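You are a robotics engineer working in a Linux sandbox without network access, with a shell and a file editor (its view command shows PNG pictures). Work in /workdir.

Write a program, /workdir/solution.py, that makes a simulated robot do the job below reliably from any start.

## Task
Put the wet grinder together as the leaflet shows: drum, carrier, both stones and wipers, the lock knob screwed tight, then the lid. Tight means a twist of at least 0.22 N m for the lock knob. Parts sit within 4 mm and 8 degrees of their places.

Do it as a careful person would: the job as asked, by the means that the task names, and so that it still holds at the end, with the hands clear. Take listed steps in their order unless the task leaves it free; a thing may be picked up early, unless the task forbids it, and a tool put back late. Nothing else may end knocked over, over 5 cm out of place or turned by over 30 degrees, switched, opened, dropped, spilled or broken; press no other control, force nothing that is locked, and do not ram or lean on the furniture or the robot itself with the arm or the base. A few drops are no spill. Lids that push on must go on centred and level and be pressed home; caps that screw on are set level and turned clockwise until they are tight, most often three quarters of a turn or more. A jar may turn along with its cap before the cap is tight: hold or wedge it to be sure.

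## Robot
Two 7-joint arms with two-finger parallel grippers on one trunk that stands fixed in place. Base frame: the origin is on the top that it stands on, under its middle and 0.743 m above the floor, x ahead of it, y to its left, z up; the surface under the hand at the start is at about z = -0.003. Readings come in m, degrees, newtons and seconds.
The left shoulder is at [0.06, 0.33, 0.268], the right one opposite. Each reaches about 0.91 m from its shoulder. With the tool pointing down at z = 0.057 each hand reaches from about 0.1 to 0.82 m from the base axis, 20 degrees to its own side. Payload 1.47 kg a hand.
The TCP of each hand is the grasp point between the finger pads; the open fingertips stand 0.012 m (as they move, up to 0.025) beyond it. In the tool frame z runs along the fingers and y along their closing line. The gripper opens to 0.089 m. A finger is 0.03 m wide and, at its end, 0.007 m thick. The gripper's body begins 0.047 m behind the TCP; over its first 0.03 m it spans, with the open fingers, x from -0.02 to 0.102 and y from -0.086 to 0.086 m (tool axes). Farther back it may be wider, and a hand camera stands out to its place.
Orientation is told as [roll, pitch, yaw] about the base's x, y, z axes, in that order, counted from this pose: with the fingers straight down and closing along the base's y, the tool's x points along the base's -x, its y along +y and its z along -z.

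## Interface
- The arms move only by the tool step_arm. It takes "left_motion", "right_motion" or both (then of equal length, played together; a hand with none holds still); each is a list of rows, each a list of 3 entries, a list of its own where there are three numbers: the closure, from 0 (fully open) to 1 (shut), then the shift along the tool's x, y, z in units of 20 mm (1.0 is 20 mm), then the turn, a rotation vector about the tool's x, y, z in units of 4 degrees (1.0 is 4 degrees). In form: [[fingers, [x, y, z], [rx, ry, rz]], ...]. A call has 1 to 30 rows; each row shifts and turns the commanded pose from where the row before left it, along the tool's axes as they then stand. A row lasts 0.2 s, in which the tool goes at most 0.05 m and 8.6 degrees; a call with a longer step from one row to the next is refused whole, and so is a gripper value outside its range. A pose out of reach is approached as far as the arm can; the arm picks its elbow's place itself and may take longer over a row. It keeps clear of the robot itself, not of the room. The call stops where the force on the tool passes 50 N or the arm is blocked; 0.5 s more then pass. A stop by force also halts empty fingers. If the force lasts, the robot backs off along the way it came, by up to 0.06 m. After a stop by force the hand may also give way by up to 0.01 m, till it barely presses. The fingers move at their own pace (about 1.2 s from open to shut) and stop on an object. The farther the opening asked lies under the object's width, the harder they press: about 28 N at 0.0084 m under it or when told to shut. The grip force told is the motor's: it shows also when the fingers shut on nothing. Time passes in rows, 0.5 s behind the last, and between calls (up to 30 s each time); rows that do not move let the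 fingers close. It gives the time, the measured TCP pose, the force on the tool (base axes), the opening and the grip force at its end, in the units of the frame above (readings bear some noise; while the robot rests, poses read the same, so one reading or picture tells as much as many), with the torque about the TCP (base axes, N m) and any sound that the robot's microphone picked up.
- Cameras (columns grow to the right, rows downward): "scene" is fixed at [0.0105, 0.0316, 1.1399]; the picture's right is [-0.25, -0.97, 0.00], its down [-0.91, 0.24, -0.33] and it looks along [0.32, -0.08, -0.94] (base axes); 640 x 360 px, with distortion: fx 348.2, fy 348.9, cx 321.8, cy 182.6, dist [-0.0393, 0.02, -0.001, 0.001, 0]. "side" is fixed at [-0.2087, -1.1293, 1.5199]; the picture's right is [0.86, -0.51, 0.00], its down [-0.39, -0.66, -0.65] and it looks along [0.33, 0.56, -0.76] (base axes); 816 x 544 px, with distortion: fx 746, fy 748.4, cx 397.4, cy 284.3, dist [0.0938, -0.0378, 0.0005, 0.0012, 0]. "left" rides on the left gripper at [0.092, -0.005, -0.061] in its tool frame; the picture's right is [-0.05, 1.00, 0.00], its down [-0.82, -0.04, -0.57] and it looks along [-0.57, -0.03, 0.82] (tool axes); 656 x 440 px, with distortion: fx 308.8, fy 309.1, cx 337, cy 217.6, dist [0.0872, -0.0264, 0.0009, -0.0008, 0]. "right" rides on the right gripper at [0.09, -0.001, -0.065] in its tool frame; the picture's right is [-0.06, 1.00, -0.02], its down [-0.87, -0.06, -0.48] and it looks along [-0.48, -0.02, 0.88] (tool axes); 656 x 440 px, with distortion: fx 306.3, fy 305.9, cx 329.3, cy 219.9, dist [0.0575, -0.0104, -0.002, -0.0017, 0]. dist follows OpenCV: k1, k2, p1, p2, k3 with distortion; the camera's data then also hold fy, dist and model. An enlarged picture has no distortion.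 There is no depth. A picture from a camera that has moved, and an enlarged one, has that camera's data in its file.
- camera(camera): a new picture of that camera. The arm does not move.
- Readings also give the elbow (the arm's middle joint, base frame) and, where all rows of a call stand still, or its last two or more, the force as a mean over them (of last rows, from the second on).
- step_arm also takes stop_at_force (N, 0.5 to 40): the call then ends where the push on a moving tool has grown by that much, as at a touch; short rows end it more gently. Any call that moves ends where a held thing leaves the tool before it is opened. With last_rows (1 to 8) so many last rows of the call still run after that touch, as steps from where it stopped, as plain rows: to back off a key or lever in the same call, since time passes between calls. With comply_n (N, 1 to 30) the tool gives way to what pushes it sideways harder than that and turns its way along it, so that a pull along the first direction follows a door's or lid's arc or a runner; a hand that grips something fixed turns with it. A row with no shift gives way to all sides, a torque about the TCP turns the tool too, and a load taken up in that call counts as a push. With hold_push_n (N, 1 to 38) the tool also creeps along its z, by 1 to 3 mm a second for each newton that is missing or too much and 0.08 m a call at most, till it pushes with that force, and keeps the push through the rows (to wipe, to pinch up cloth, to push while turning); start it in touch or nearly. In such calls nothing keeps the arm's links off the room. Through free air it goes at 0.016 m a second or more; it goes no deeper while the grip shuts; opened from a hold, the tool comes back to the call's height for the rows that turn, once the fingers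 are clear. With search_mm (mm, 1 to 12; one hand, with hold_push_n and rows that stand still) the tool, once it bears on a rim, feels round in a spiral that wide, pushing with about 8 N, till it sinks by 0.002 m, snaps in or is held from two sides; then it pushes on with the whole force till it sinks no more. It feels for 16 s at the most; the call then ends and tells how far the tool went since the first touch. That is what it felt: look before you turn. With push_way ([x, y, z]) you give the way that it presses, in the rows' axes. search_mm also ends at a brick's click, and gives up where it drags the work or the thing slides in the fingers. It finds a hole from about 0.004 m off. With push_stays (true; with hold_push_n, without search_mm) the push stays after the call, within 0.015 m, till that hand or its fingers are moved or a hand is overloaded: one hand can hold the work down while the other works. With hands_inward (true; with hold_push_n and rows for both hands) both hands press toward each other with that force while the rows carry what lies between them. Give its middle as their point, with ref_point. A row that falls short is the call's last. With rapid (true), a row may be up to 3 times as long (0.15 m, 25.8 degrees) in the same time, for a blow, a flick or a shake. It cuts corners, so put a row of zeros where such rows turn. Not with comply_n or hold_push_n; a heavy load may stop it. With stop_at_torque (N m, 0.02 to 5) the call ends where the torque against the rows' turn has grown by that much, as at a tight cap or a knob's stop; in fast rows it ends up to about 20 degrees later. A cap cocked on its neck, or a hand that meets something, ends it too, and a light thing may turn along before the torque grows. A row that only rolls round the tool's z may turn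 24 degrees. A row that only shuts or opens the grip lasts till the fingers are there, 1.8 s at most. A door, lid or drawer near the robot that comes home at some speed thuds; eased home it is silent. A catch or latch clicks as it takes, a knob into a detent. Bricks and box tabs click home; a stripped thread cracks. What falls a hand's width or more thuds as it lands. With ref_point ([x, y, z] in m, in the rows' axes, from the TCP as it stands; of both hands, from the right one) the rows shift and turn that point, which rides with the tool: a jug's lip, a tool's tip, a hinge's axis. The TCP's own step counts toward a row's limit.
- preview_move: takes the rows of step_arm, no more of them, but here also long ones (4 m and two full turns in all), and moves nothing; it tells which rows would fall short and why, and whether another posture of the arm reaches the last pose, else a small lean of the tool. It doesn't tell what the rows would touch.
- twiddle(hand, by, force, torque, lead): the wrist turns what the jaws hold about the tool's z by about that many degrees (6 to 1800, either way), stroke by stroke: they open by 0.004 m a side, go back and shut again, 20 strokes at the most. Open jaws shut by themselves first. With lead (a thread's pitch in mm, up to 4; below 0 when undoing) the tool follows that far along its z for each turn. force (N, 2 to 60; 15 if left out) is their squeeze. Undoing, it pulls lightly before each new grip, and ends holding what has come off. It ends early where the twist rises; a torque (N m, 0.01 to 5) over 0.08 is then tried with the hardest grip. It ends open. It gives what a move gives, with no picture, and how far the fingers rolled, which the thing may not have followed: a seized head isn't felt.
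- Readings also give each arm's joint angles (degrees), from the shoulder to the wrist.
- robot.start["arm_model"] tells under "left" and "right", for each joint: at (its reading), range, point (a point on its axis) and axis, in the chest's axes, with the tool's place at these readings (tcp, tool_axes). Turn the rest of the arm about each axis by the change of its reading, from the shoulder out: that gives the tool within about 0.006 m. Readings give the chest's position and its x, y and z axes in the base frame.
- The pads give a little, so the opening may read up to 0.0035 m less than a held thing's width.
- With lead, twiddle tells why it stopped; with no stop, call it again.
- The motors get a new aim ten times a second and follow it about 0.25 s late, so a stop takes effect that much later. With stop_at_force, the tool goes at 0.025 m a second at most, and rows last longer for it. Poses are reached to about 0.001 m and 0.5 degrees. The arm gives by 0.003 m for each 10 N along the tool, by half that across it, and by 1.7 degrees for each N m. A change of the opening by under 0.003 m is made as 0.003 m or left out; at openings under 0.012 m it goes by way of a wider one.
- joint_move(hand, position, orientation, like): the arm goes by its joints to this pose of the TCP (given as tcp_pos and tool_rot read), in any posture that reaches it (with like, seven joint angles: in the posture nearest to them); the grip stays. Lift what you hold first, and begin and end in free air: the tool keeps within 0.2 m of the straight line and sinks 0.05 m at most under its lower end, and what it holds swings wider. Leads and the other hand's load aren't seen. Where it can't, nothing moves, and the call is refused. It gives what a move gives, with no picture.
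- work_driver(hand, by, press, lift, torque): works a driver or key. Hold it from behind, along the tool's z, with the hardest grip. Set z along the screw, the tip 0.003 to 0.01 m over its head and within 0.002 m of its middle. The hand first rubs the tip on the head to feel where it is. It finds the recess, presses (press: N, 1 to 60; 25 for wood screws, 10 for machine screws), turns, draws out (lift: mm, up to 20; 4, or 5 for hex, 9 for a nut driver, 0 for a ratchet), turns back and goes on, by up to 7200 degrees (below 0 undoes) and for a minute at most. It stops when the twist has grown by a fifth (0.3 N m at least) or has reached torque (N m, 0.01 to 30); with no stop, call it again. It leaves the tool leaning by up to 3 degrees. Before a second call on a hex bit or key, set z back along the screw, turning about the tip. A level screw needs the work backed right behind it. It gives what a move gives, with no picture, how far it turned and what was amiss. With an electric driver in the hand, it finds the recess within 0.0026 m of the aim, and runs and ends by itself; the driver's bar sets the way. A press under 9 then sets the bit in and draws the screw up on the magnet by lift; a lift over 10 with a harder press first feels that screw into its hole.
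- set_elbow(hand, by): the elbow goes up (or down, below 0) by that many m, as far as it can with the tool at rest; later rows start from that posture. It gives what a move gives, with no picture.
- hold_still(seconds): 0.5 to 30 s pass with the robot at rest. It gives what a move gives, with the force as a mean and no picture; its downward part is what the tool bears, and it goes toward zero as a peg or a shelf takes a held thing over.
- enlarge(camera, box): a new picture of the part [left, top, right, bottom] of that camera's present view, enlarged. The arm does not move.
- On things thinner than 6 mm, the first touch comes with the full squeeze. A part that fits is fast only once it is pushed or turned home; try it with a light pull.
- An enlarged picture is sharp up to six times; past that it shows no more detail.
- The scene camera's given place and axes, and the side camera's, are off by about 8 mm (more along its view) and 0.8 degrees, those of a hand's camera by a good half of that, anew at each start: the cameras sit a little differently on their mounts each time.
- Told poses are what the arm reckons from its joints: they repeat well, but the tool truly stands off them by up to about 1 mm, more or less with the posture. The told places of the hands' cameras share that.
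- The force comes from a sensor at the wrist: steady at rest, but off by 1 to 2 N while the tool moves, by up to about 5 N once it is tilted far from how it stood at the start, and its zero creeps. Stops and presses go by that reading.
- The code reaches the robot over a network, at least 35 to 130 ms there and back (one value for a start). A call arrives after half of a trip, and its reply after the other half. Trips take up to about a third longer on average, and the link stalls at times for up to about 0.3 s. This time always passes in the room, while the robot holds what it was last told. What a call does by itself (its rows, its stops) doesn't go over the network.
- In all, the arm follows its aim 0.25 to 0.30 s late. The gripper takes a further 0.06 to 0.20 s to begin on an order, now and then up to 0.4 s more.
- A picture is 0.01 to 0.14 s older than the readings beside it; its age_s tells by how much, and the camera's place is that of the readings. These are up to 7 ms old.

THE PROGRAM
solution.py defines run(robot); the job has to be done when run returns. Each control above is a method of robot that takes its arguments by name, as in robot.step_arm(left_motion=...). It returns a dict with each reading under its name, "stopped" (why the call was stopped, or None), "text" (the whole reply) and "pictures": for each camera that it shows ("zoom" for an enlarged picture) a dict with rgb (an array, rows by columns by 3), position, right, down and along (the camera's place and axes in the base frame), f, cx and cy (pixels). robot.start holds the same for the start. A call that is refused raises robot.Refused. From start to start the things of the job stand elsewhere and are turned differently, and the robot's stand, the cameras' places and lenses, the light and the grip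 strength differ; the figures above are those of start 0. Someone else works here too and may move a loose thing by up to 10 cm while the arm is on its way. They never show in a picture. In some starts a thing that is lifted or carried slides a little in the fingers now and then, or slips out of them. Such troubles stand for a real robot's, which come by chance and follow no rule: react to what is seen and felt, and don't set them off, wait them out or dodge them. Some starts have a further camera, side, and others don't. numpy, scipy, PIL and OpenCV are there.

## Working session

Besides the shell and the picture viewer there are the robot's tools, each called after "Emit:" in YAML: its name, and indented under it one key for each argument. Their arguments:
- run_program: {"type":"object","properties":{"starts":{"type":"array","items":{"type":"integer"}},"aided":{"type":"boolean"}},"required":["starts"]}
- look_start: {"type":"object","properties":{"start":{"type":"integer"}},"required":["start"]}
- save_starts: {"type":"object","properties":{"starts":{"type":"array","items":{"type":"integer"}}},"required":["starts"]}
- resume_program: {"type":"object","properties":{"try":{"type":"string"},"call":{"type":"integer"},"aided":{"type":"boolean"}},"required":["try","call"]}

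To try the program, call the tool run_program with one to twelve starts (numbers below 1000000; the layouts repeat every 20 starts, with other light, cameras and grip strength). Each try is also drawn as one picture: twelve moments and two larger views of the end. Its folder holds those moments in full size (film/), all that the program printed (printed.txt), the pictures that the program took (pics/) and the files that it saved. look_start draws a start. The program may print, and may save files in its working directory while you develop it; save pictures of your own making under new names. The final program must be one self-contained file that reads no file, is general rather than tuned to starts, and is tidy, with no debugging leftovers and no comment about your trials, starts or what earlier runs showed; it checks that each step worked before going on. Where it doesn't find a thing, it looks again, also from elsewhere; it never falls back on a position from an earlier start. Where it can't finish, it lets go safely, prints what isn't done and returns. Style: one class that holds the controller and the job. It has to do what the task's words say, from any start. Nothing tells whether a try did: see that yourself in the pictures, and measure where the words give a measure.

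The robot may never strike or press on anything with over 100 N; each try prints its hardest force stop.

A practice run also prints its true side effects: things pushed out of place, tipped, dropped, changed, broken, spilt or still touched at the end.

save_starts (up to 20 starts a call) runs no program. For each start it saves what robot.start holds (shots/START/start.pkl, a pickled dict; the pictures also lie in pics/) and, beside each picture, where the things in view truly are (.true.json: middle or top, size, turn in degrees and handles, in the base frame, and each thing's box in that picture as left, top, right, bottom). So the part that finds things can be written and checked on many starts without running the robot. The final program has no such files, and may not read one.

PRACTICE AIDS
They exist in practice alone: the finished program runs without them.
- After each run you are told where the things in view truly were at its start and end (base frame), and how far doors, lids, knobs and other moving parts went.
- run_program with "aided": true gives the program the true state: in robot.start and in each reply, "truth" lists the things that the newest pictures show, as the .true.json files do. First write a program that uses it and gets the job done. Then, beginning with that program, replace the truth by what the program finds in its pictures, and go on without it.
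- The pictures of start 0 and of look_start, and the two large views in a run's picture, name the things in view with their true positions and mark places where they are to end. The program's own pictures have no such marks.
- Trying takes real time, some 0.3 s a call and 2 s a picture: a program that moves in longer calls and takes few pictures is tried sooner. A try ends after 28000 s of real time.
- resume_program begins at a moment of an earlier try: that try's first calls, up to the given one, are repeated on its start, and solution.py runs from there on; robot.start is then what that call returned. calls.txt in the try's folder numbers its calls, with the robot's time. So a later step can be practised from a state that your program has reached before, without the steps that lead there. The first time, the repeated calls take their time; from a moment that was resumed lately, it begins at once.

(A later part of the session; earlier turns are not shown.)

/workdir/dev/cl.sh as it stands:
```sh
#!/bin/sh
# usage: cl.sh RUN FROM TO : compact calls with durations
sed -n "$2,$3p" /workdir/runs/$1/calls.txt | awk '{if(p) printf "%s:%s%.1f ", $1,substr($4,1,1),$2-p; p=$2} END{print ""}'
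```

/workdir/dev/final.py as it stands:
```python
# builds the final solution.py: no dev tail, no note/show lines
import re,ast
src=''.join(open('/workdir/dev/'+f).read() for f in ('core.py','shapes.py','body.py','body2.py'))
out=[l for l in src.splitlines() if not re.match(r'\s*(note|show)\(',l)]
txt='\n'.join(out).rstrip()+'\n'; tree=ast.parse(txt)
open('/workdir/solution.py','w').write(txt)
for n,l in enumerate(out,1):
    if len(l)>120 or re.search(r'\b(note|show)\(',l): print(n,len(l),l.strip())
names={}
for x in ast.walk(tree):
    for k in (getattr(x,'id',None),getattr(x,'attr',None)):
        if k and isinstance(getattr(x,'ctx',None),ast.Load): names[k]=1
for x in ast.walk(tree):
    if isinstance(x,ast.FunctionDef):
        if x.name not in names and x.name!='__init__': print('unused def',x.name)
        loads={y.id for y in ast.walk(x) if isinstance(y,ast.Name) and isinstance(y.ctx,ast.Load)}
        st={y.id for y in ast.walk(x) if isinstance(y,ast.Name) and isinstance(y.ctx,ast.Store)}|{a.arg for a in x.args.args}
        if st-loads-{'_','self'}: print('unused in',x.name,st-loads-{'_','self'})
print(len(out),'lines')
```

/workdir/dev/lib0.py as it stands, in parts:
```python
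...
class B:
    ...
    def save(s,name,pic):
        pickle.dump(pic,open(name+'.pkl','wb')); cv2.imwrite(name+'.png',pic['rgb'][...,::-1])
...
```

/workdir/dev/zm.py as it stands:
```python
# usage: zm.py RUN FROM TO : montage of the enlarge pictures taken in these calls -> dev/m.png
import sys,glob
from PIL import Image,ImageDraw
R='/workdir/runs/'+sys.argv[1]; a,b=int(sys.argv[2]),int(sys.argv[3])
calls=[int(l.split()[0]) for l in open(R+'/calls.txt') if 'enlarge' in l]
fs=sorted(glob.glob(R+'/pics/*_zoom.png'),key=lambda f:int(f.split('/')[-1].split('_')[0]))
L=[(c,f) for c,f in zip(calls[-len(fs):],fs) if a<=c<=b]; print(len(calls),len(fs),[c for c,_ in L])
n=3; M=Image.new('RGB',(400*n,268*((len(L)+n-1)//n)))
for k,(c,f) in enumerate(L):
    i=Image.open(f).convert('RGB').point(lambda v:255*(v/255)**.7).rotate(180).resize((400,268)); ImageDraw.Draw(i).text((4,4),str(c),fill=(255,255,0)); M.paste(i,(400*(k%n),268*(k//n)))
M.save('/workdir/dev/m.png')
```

```bash
cd /workdir/dev; python final.py; cp ../solution.py final_v6.py; grep -n -E "note\(|show\(|pickle|truth|open\(" ../solution.py; awk 'length>120' ../solution.py | wc -l; diff final_v5.py final_v6.py
```

```text
1345 122 """Slides a seated stone back to the middle of its notches if it was seen to one side; the hand gives a little."""
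1719 lines
1
1327,1328c1327,1328
<     def feel_stone(self, hand, goal):
<         """Whether the shut fingers find the top of a stone where it belongs."""
---
>     def feel_stone(self, hand, goal, slide=0):
>         """Whether the shut fingers find the top of a stone where it belongs; they may then slide it along its axle."""
1336c1336,1340
<         off = over()
---
>         found = bool(touched) and abs(over()) < 0.0035
>         if found and slide:
>             push = {"hold_push_n": 6, "push_way": list(-start[2, :3])}
>             self.stay(hand, 3, **push)
>             self.move(hand, shift(*goal[:3, 0] * slide) @ self.aim(hand), 0.0005, **push)
1338c1342,1352
<         return bool(touched) and abs(off) < 0.0035
---
>         return found
> 
>     def centre_stone(self, hand, stone, goal):
>         """Slides a seated stone back to the middle of its notches if it was seen to one side; the hand gives a little."""
>         for _ in range(3):
>             off = (inv(goal) @ stone.pose)[0, 3]
>             if abs(off) < 0.0015 or not self.feel_stone(hand, goal, -off - np.sign(off) * 0.0015):
>                 break
>             self.grip(hand, OPEN)
>             stone.pose = goal
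>             self.measure(hand, stone, [2, 2, 2, 1, 1, 2])
1603a1618,1619
>         if felt:
>             self.centre_stone(hand, thing, goal)
```

Emit:
run_program:
  starts: [800,801,802,803,804,805,806,807,808,809]

```text
start 800: the program ran to its end; ended at 881 s after 337 calls; force stops 0; side effects: none; picture: runs/077_start800/film.png
truly, at the start (base frame, m): wet grinder base middle [0.37, -0.07, 0.086], turned -80.0 degrees; grinder drum middle [0.46, 0.227, 0.05], turned -60.0 degrees; roller carrier middle [0.287, -0.352, 0.037], turned -77.0 degrees; roller stone middle [0.297, 0.224, 0.031], turned -173.0 degrees; roller stone middle [0.305, 0.142, 0.031], turned -168.0 degrees; batter wiper middle [0.283, 0.325, 0.05], turned 93.0 degrees; batter wiper middle [0.275, 0.287, 0.05], turned 102.0 degrees; grinder lid middle [0.531, -0.314, 0.02], turned -95.0 degrees; lock knob middle [0.345, -0.455, 0.008], turned -54.0 degrees
truly, at the end (base frame, m): wet grinder base middle [0.37, -0.07, 0.086], turned -80.0 degrees; grinder drum middle [0.315, -0.081, 0.122], turned -83.0 degrees; roller carrier middle [0.315, -0.08, 0.123], turned -79.0 degrees; roller stone middle [0.322, -0.125, 0.103], turned 101.0 degrees; roller stone middle [0.306, -0.037, 0.103], turned 101.0 degrees; batter wiper middle [0.258, -0.09, 0.125], turned 100.0 degrees; batter wiper middle [0.372, -0.069, 0.125], turned 101.0 degrees; grinder lid middle [0.315, -0.08, 0.192], turned -145.0 degrees; lock knob middle [0.314, -0.08, 0.174], turned 149.0 degrees
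The grinder is assembled.

start 801: the program ran to its end; ended at 909 s after 352 calls; force stops 0; side effects: none; picture: runs/077_start801/film.png
truly, at the start (base frame, m): wet grinder base middle [0.439, 0.082, 0.088], turned -91.0 degrees; grinder drum middle [0.487, 0.317, 0.048], turned -107.0 degrees; roller carrier middle [0.279, -0.202, 0.034], turned -85.0 degrees; roller stone middle [0.209, 0.309, 0.027], turned 178.0 degrees; roller stone middle [0.207, 0.219, 0.027], turned 178.0 degrees; batter wiper middle [0.213, 0.434, 0.048], turned -92.0 degrees; batter wiper middle [0.212, 0.381, 0.048], turned 88.0 degrees; grinder lid middle [0.484, -0.262, 0.015], turned -104.0 degrees; lock knob middle [0.261, -0.321, 0.002], turned -104.0 degrees; roller holder middle [0.21, 0.321, 0.01], turned -92.0 degrees
truly, at the end (base frame, m): wet grinder base middle [0.441, 0.081, 0.088], turned -91.0 degrees; grinder drum middle [0.38, 0.082, 0.127], turned -138.0 degrees; roller carrier middle [0.379, 0.082, 0.128], turned -91.0 degrees; roller stone middle [0.38, 0.13, 0.106], turned 89.0 degrees; roller stone middle [0.379, 0.034, 0.106], turned -91.0 degrees; batter wiper middle [0.315, 0.083, 0.131], turned -91.0 degrees; batter wiper middle [0.442, 0.082, 0.131], turned 89.0 degrees; grinder lid middle [0.381, 0.082, 0.204], turned -133.0 degrees; lock knob middle [0.379, 0.082, 0.184], turned 144.0 degrees; roller holder middle [0.21, 0.32, 0.01], turned -92.0 degrees
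The grinder is assembled.

start 802: the program ran to its end; ended at 848 s after 336 calls; force stops 0; side effects: none; picture: runs/077_start802/film.png
truly, at the start (base frame, m): wet grinder base middle [0.356, 0.013, 0.086], turned -74.0 degrees; grinder drum middle [0.468, 0.276, 0.049], turned -53.0 degrees; roller carrier middle [0.26, -0.244, 0.035], turned -76.0 degrees; roller stone middle [0.261, 0.285, 0.029], turned 10.0 degrees; roller stone middle [0.28, 0.202, 0.029], turned -168.0 degrees; batter wiper middle [0.227, 0.418, 0.048], turned 89.0 degrees; batter wiper middle [0.246, 0.353, 0.048], turned -76.0 degrees; grinder lid middle [0.508, -0.357, 0.017], turned -95.0 degrees; lock knob middle [0.252, -0.39, 0.004], turned -87.0 degrees; roller holder middle [0.259, 0.296, 0.012], turned -78.0 degrees
truly, at the end (base frame, m): wet grinder base middle [0.356, 0.013, 0.086], turned -74.0 degrees; grinder drum middle [0.299, -0.005, 0.124], turned -35.0 degrees; roller carrier middle [0.299, -0.003, 0.125], turned -74.0 degrees; roller stone middle [0.286, 0.043, 0.104], turned -74.0 degrees; roller stone middle [0.312, -0.047, 0.104], turned 106.0 degrees; batter wiper middle [0.357, 0.014, 0.128], turned 106.0 degrees; batter wiper middle [0.24, -0.02, 0.128], turned -74.0 degrees; grinder lid middle [0.299, -0.004, 0.198], turned -80.0 degrees; lock knob middle [0.299, -0.004, 0.179], turned -59.0 degrees
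The grinder is assembled.

start 803: the program ran to its end; ended at 910 s after 358 calls; force stops 0; side effects: none; picture: runs/077_start803/film.png
truly, at the start (base frame, m): wet grinder base middle [0.42, 0.089, 0.091], turned -98.0 degrees; grinder drum middle [0.532, 0.357, 0.052], turned -111.0 degrees; roller carrier middle [0.204, -0.152, 0.038], turned -84.0 degrees; roller stone middle [0.341, 0.409, 0.032], turned 169.0 degrees; roller stone middle [0.324, 0.323, 0.032], turned 169.0 degrees; batter wiper middle [0.349, 0.514, 0.052], turned 88.0 degrees; batter wiper middle [0.355, 0.479, 0.052], turned 79.0 degrees; grinder lid middle [0.444, -0.285, 0.02], turned -103.0 degrees; lock knob middle [0.219, -0.295, 0.007], turned -102.0 degrees; roller holder middle [0.343, 0.421, 0.015], turned -101.0 degrees; wet grinder leaflet middle [0.668, -0.283, 0.132], turned -99.0 degrees
truly, at the end (base frame, m): wet grinder base middle [0.42, 0.089, 0.091], turned -98.0 degrees; grinder drum middle [0.359, 0.098, 0.13], turned -120.0 degrees; roller carrier middle [0.36, 0.098, 0.131], turned 82.0 degrees; roller stone middle [0.367, 0.144, 0.11], turned 83.0 degrees; roller stone middle [0.353, 0.049, 0.11], turned 83.0 degrees; batter wiper middle [0.421, 0.089, 0.134], turned 82.0 degrees; batter wiper middle [0.298, 0.106, 0.134], turned 82.0 degrees; grinder lid middle [0.359, 0.098, 0.205], turned -50.0 degrees; lock knob middle [0.359, 0.098, 0.186], turned 119.0 degrees; roller holder middle [0.343, 0.421, 0.015], turned -101.0 degrees
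The grinder is assembled.

start 804: the program ran to its end; ended at 1240 s after 512 calls; force stops 0; side effects: none; picture: runs/077_start804/film.png
truly, at the start (base frame, m): wet grinder base middle [0.394, 0.071, 0.09], turned -113.0 degrees; grinder drum middle [0.549, 0.268, 0.05], turned -81.0 degrees; roller carrier middle [0.198, -0.15, 0.035], turned -86.0 degrees; roller stone middle [0.379, 0.358, 0.028], turned 145.0 degrees; roller stone middle [0.327, 0.284, 0.028], turned 145.0 degrees; batter wiper middle [0.453, 0.463, 0.049], turned 55.0 degrees; batter wiper middle [0.419, 0.438, 0.049], turned 58.0 degrees; grinder lid middle [0.403, -0.244, 0.016], turned -101.0 degrees; lock knob middle [0.218, -0.292, 0.003], turned -112.0 degrees; roller holder middle [0.386, 0.369, 0.011], turned -125.0 degrees; wet grinder leaflet middle [0.648, -0.344, 0.115], turned -102.0 degrees
truly, at the end (base frame, m): wet grinder base middle [0.394, 0.071, 0.09], turned -113.0 degrees; grinder drum middle [0.336, 0.095, 0.13], turned -74.0 degrees; roller carrier middle [0.335, 0.096, 0.131], turned 67.0 degrees; roller stone middle [0.315, 0.051, 0.109], turned 67.0 degrees; roller stone middle [0.355, 0.143, 0.109], turned -113.0 degrees; batter wiper middle [0.395, 0.071, 0.134], turned 67.0 degrees; batter wiper middle [0.276, 0.122, 0.134], turned 67.0 degrees; grinder lid middle [0.336, 0.096, 0.208], turned -64.0 degrees; lock knob middle [0.335, 0.096, 0.188], turned -54.0 degrees
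Trying again: stopped in row 5 (left hand): the held thing left the tool; the commanded pose is now the measured one
Trying again: the stone slipped out of the fingers
The grinder is assembled.

start 805: the program ran to its end; ended at 1353 s after 523 calls; force stops 0; side effects: none; picture: runs/077_start805/film.png
truly, at the start (base frame, m): wet grinder base middle [0.442, 0.048, 0.088], turned -65.0 degrees; grinder drum middle [0.387, 0.36, 0.05], turned -61.0 degrees; roller carrier middle [0.322, -0.233, 0.037], turned -65.0 degrees; roller stone middle [0.204, 0.249, 0.031], turned -168.0 degrees; roller stone middle [0.229, 0.167, 0.031], turned -172.0 degrees; batter wiper middle [0.18, 0.365, 0.05], turned 102.0 degrees; batter wiper middle [0.185, 0.333, 0.05], turned 89.0 degrees; grinder lid middle [0.522, -0.202, 0.019], turned -86.0 degrees; lock knob middle [0.411, -0.334, 0.007], turned -72.0 degrees; roller holder middle [0.202, 0.26, 0.015], turned -78.0 degrees
truly, at the end (base frame, m): wet grinder base middle [0.442, 0.048, 0.088], turned -65.0 degrees; grinder drum middle [0.388, 0.023, 0.125], turned -38.0 degrees; roller carrier middle [0.388, 0.022, 0.126], turned -64.0 degrees; roller stone middle [0.368, 0.064, 0.106], turned 116.0 degrees; roller stone middle [0.408, -0.019, 0.106], turned 116.0 degrees; batter wiper middle [0.443, 0.049, 0.129], turned 116.0 degrees; batter wiper middle [0.334, -0.003, 0.129], turned -64.0 degrees; grinder lid middle [0.389, 0.023, 0.198], turned -149.0 degrees; lock knob middle [0.388, 0.023, 0.179], turned -101.0 degrees
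Trying again: stopped in row 22 (left hand): the held thing left the tool; the commanded pose is now the measured one
The grinder is assembled.

start 806: the program ran to its end; ended at 1245 s after 519 calls; force stops 0; side effects: none; picture: runs/077_start806/film.png
truly, at the start (base frame, m): wet grinder base middle [0.405, 0.02, 0.084], turned -99.0 degrees; grinder drum middle [0.515, 0.226, 0.048], turned -100.0 degrees; roller carrier middle [0.253, -0.214, 0.035], turned -98.0 degrees; roller stone middle [0.303, 0.275, 0.028], turned 171.0 degrees; roller stone middle [0.29, 0.194, 0.028], turned 171.0 degrees; batter wiper middle [0.321, 0.391, 0.047], turned 81.0 degrees; batter wiper middle [0.313, 0.342, 0.047], turned 81.0 degrees; grinder lid middle [0.359, -0.442, 0.017], turned -99.0 degrees; lock knob middle [0.186, -0.34, 0.005], turned -85.0 degrees; roller holder middle [0.304, 0.287, 0.012], turned -99.0 degrees
truly, at the end (base frame, m): wet grinder base middle [0.405, 0.02, 0.084], turned -99.0 degrees; grinder drum middle [0.348, 0.028, 0.121], turned -109.0 degrees; roller carrier middle [0.348, 0.029, 0.122], turned -99.0 degrees; roller stone middle [0.355, 0.074, 0.102], turned 81.0 degrees; roller stone middle [0.341, -0.016, 0.102], turned 81.0 degrees; batter wiper middle [0.29, 0.039, 0.124], turned 81.0 degrees; batter wiper middle [0.406, 0.02, 0.124], turned 81.0 degrees; grinder lid middle [0.349, 0.028, 0.192], turned -21.0 degrees; lock knob middle [0.347, 0.029, 0.174], turned 166.0 degrees; roller holder middle [0.304, 0.286, 0.012], turned -99.0 degrees
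Trying again: stopped in row 15 (left hand): the held thing left the tool; the commanded pose is now the measured one
Trying again: stopped in row 15 (left hand): the held thing left the tool; the commanded pose is now the measured one
The grinder is assembled.

start 807: the program ran to its end; ended at 1061 s after 363 calls; force stops 0; side effects: none; picture: runs/077_start807/film.png
truly, at the start (base frame, m): wet grinder base middle [0.424, -0.251, 0.093], turned -92.0 degrees; grinder drum middle [0.425, 0.011, 0.052], turned -101.0 degrees; roller carrier middle [0.39, -0.489, 0.038], turned -61.0 degrees; roller stone middle [0.178, 0.037, 0.031], turned -169.0 degrees; roller stone middle [0.195, -0.053, 0.032], turned -172.0 degrees; batter wiper middle [0.141, 0.14, 0.052], turned 103.0 degrees; batter wiper middle [0.164, 0.11, 0.052], turned -82.0 degrees; grinder lid middle [0.582, -0.545, 0.019], turned -82.0 degrees; lock knob middle [0.386, -0.665, 0.005], turned -73.0 degrees; roller holder middle [0.176, 0.049, 0.013], turned -79.0 degrees
truly, at the end (base frame, m): wet grinder base middle [0.424, -0.251, 0.093], turned -92.0 degrees; grinder drum middle [0.361, -0.249, 0.133], turned -72.0 degrees; roller carrier middle [0.361, -0.25, 0.134], turned -92.0 degrees; roller stone middle [0.358, -0.299, 0.112], turned -92.0 degrees; roller stone middle [0.362, -0.201, 0.112], turned -92.0 degrees; batter wiper middle [0.296, -0.248, 0.137], turned -91.0 degrees; batter wiper middle [0.425, -0.251, 0.137], turned -92.0 degrees; grinder lid middle [0.361, -0.25, 0.211], turned 65.0 degrees; lock knob middle [0.361, -0.249, 0.192], turned -5.0 degrees
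The grinder is assembled.

start 808: the program ran to its end; ended at 1426 s after 558 calls; force stops 0; side effects: none; picture: runs/077_start808/film.png
truly, at the start (base frame, m): wet grinder base middle [0.497, -0.218, 0.088], turned -72.0 degrees; grinder drum middle [0.492, 0.061, 0.049], turned -74.0 degrees; roller carrier middle [0.374, -0.542, 0.035], turned -74.0 degrees; roller stone middle [0.21, 0.031, 0.028], turned -166.0 degrees; roller stone middle [0.231, -0.055, 0.028], turned -166.0 degrees; batter wiper middle [0.161, 0.162, 0.048], turned 100.0 degrees; batter wiper middle [0.167, 0.112, 0.048], turned 120.0 degrees; grinder lid middle [0.588, -0.538, 0.016], turned -66.0 degrees; lock knob middle [0.461, -0.655, 0.003], turned -55.0 degrees; roller holder middle [0.207, 0.043, 0.011], turned -76.0 degrees
truly, at the end (base frame, m): wet grinder base middle [0.497, -0.218, 0.088], turned -72.0 degrees; grinder drum middle [0.438, -0.238, 0.128], turned -53.0 degrees; roller carrier middle [0.438, -0.237, 0.129], turned -72.0 degrees; roller stone middle [0.422, -0.192, 0.107], turned -72.0 degrees; roller stone middle [0.452, -0.282, 0.107], turned 108.0 degrees; batter wiper middle [0.378, -0.257, 0.132], turned -72.0 degrees; batter wiper middle [0.499, -0.217, 0.132], turned 108.0 degrees; grinder lid middle [0.629, -0.602, 0.016], turned -66.0 degrees; lock knob middle [0.438, -0.237, 0.185], turned 130.0 degrees
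Trying again: the lid is no longer where it was
Giving up: not found: lid
Not fitted: lid

start 809: the program ran to its end; ended at 876 s after 338 calls; force stops 0; side effects: none; picture: runs/077_start809/film.png
truly, at the start (base frame, m): wet grinder base middle [0.363, 0.052, 0.092], turned -115.0 degrees; grinder drum middle [0.55, 0.273, 0.051], turned -93.0 degrees; roller carrier middle [0.223, -0.172, 0.037], turned -104.0 degrees; roller stone middle [0.317, 0.364, 0.03], turned -174.0 degrees; roller stone middle [0.327, 0.273, 0.03], turned -174.0 degrees; batter wiper middle [0.289, 0.507, 0.051], turned 99.0 degrees; batter wiper middle [0.289, 0.459, 0.051], turned 94.0 degrees; grinder lid middle [0.402, -0.285, 0.017], turned -105.0 degrees; lock knob middle [0.207, -0.327, 0.004], turned -73.0 degrees; roller holder middle [0.315, 0.377, 0.012], turned -84.0 degrees
truly, at the end (base frame, m): wet grinder base middle [0.363, 0.052, 0.092], turned -115.0 degrees; grinder drum middle [0.305, 0.078, 0.133], turned -115.0 degrees; roller carrier middle [0.305, 0.079, 0.134], turned 66.0 degrees; roller stone middle [0.285, 0.034, 0.111], turned 66.0 degrees; roller stone middle [0.326, 0.125, 0.111], turned 65.0 degrees; batter wiper middle [0.245, 0.105, 0.136], turned 66.0 degrees; batter wiper middle [0.364, 0.051, 0.136], turned 66.0 degrees; grinder lid middle [0.306, 0.078, 0.211], turned -71.0 degrees; lock knob middle [0.305, 0.079, 0.192], turned -102.0 degrees; roller holder middle [0.315, 0.377, 0.012], turned -84.0 degrees
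The grinder is assembled.
```

```bash
cd /workdir/dev; ./cl.sh 077_start808 300 420 | sed 's/[0-9]*\.[0-9] / /g'; python zm.py 077_start808 322 372; python -c "
from PIL import Image
i=Image.open('m.png'); i.resize((i.width*5//6,i.height*5//6)).save('m.png')"
```

```text
301:p 302:s 303:s 304:e 305:e 306:s 307:s 308:s 309:s 310:s 311:s 312:s 313:e 314:p 315:p 316:s 317:s 318:e 319:s 320:s 321:s 322:s 323:e 324:s 325:p 326:s 327:e 328:e 329:s 330:s 331:s 332:s 333:s 334:s 335:s 336:e 337:p 338:p 339:s 340:s 341:e 342:s 343:s 344:s 345:s 346:e 347:s 348:p 349:s 350:e 351:e 352:s 353:s 354:s 355:s 356:t 357:t 358:t 359:s 360:s 361:s 362:s 363:e 364:p 365:p 366:s 367:s 368:e 369:p 370:s 371:s 372:s 373:e 374:p 375:s 376:e 377:s 378:p 379:s 380:e 381:p 382:s 383:e 384:s 385:s 386:p 387:s 388:e 389:p 390:s 391:e 392:p 393:s 394:e 395:p 396:s 397:s 398:e 399:s 400:p 401:s 402:e 403:p 404:s 405:e 406:p 407:s 408:e 409:s 410:p 411:s 412:e 413:p 414:s 415:e 416:p 417:s 418:e 419:p 420:s 
132 132 [323, 327, 328, 336, 341, 346, 350, 351, 363, 368]
```

View /workdir/dev/m.png

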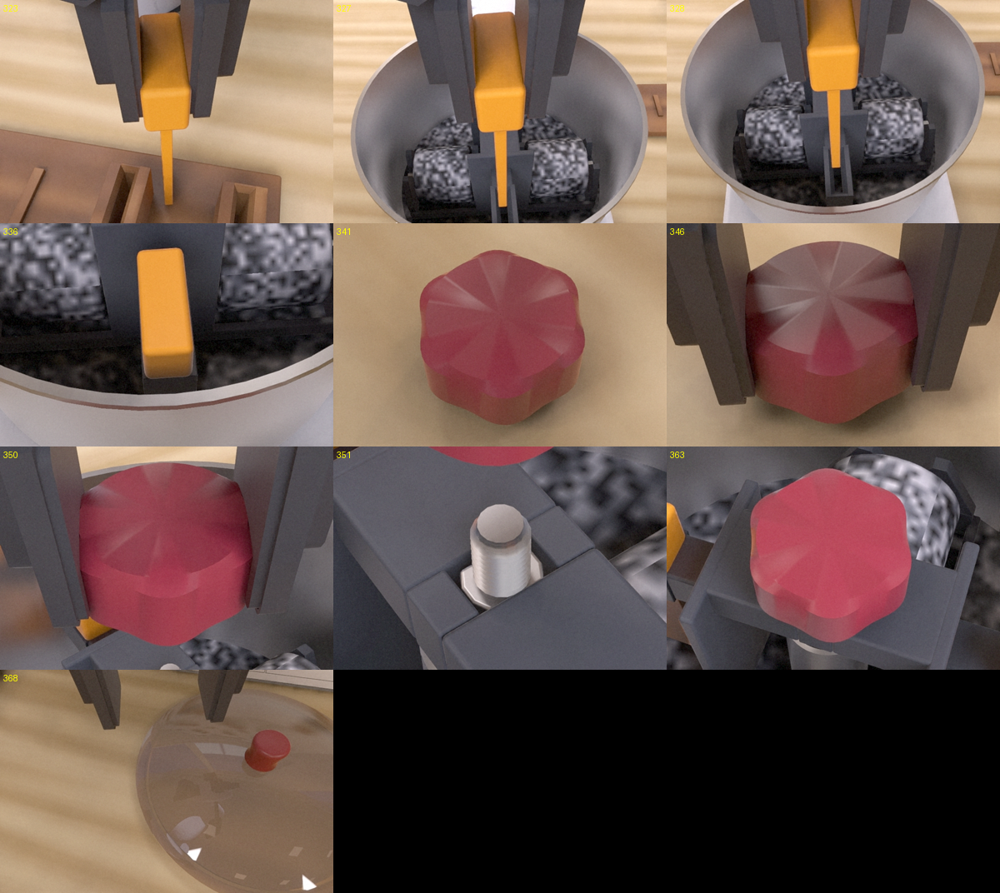

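```bash
cd /workdir; cmp solution.py dev/final_v6.py && echo same; ls runs | tail -12; cd dev; wc -l core.py shapes.py body.py body2.py; cat zm.py
```

```text
same
075_start715
076_start718
077_start800
077_start801
077_start802
077_start803
077_start804
077_start805
077_start806
077_start807
077_start808
077_start809
  317 core.py
  103 shapes.py
  676 body.py
  654 body2.py
 1750 total
# usage: zm.py RUN FROM TO : montage of the enlarge pictures taken in these calls -> dev/m.png
import sys,glob
from PIL import Image,ImageDraw
R='/workdir/runs/'+sys.argv[1]; a,b=int(sys.argv[2]),int(sys.argv[3])
calls=[int(l.split()[0]) for l in open(R+'/calls.txt') if 'enlarge' in l]
fs=sorted(glob.glob(R+'/pics/*_zoom.png'),key=lambda f:int(f.split('/')[-1].split('_')[0]))
L=[(c,f) for c,f in zip(calls[-len(fs):],fs) if a<=c<=b]; print(len(calls),len(fs),[c for c,_ in L])
n=3; M=Image.new('RGB',(400*n,268*((len(L)+n-1)//n)))
for k,(c,f) in enumerate(L):
    i=Image.open(f).convert('RGB').point(lambda v:255*(v/255)**.7).rotate(180).resize((400,268)); ImageDraw.Draw(i).text((4,4),str(c),fill=(255,255,0)); M.paste(i,(400*(k%n),268*(k//n)))
M.save('/workdir/dev/m.png')
```

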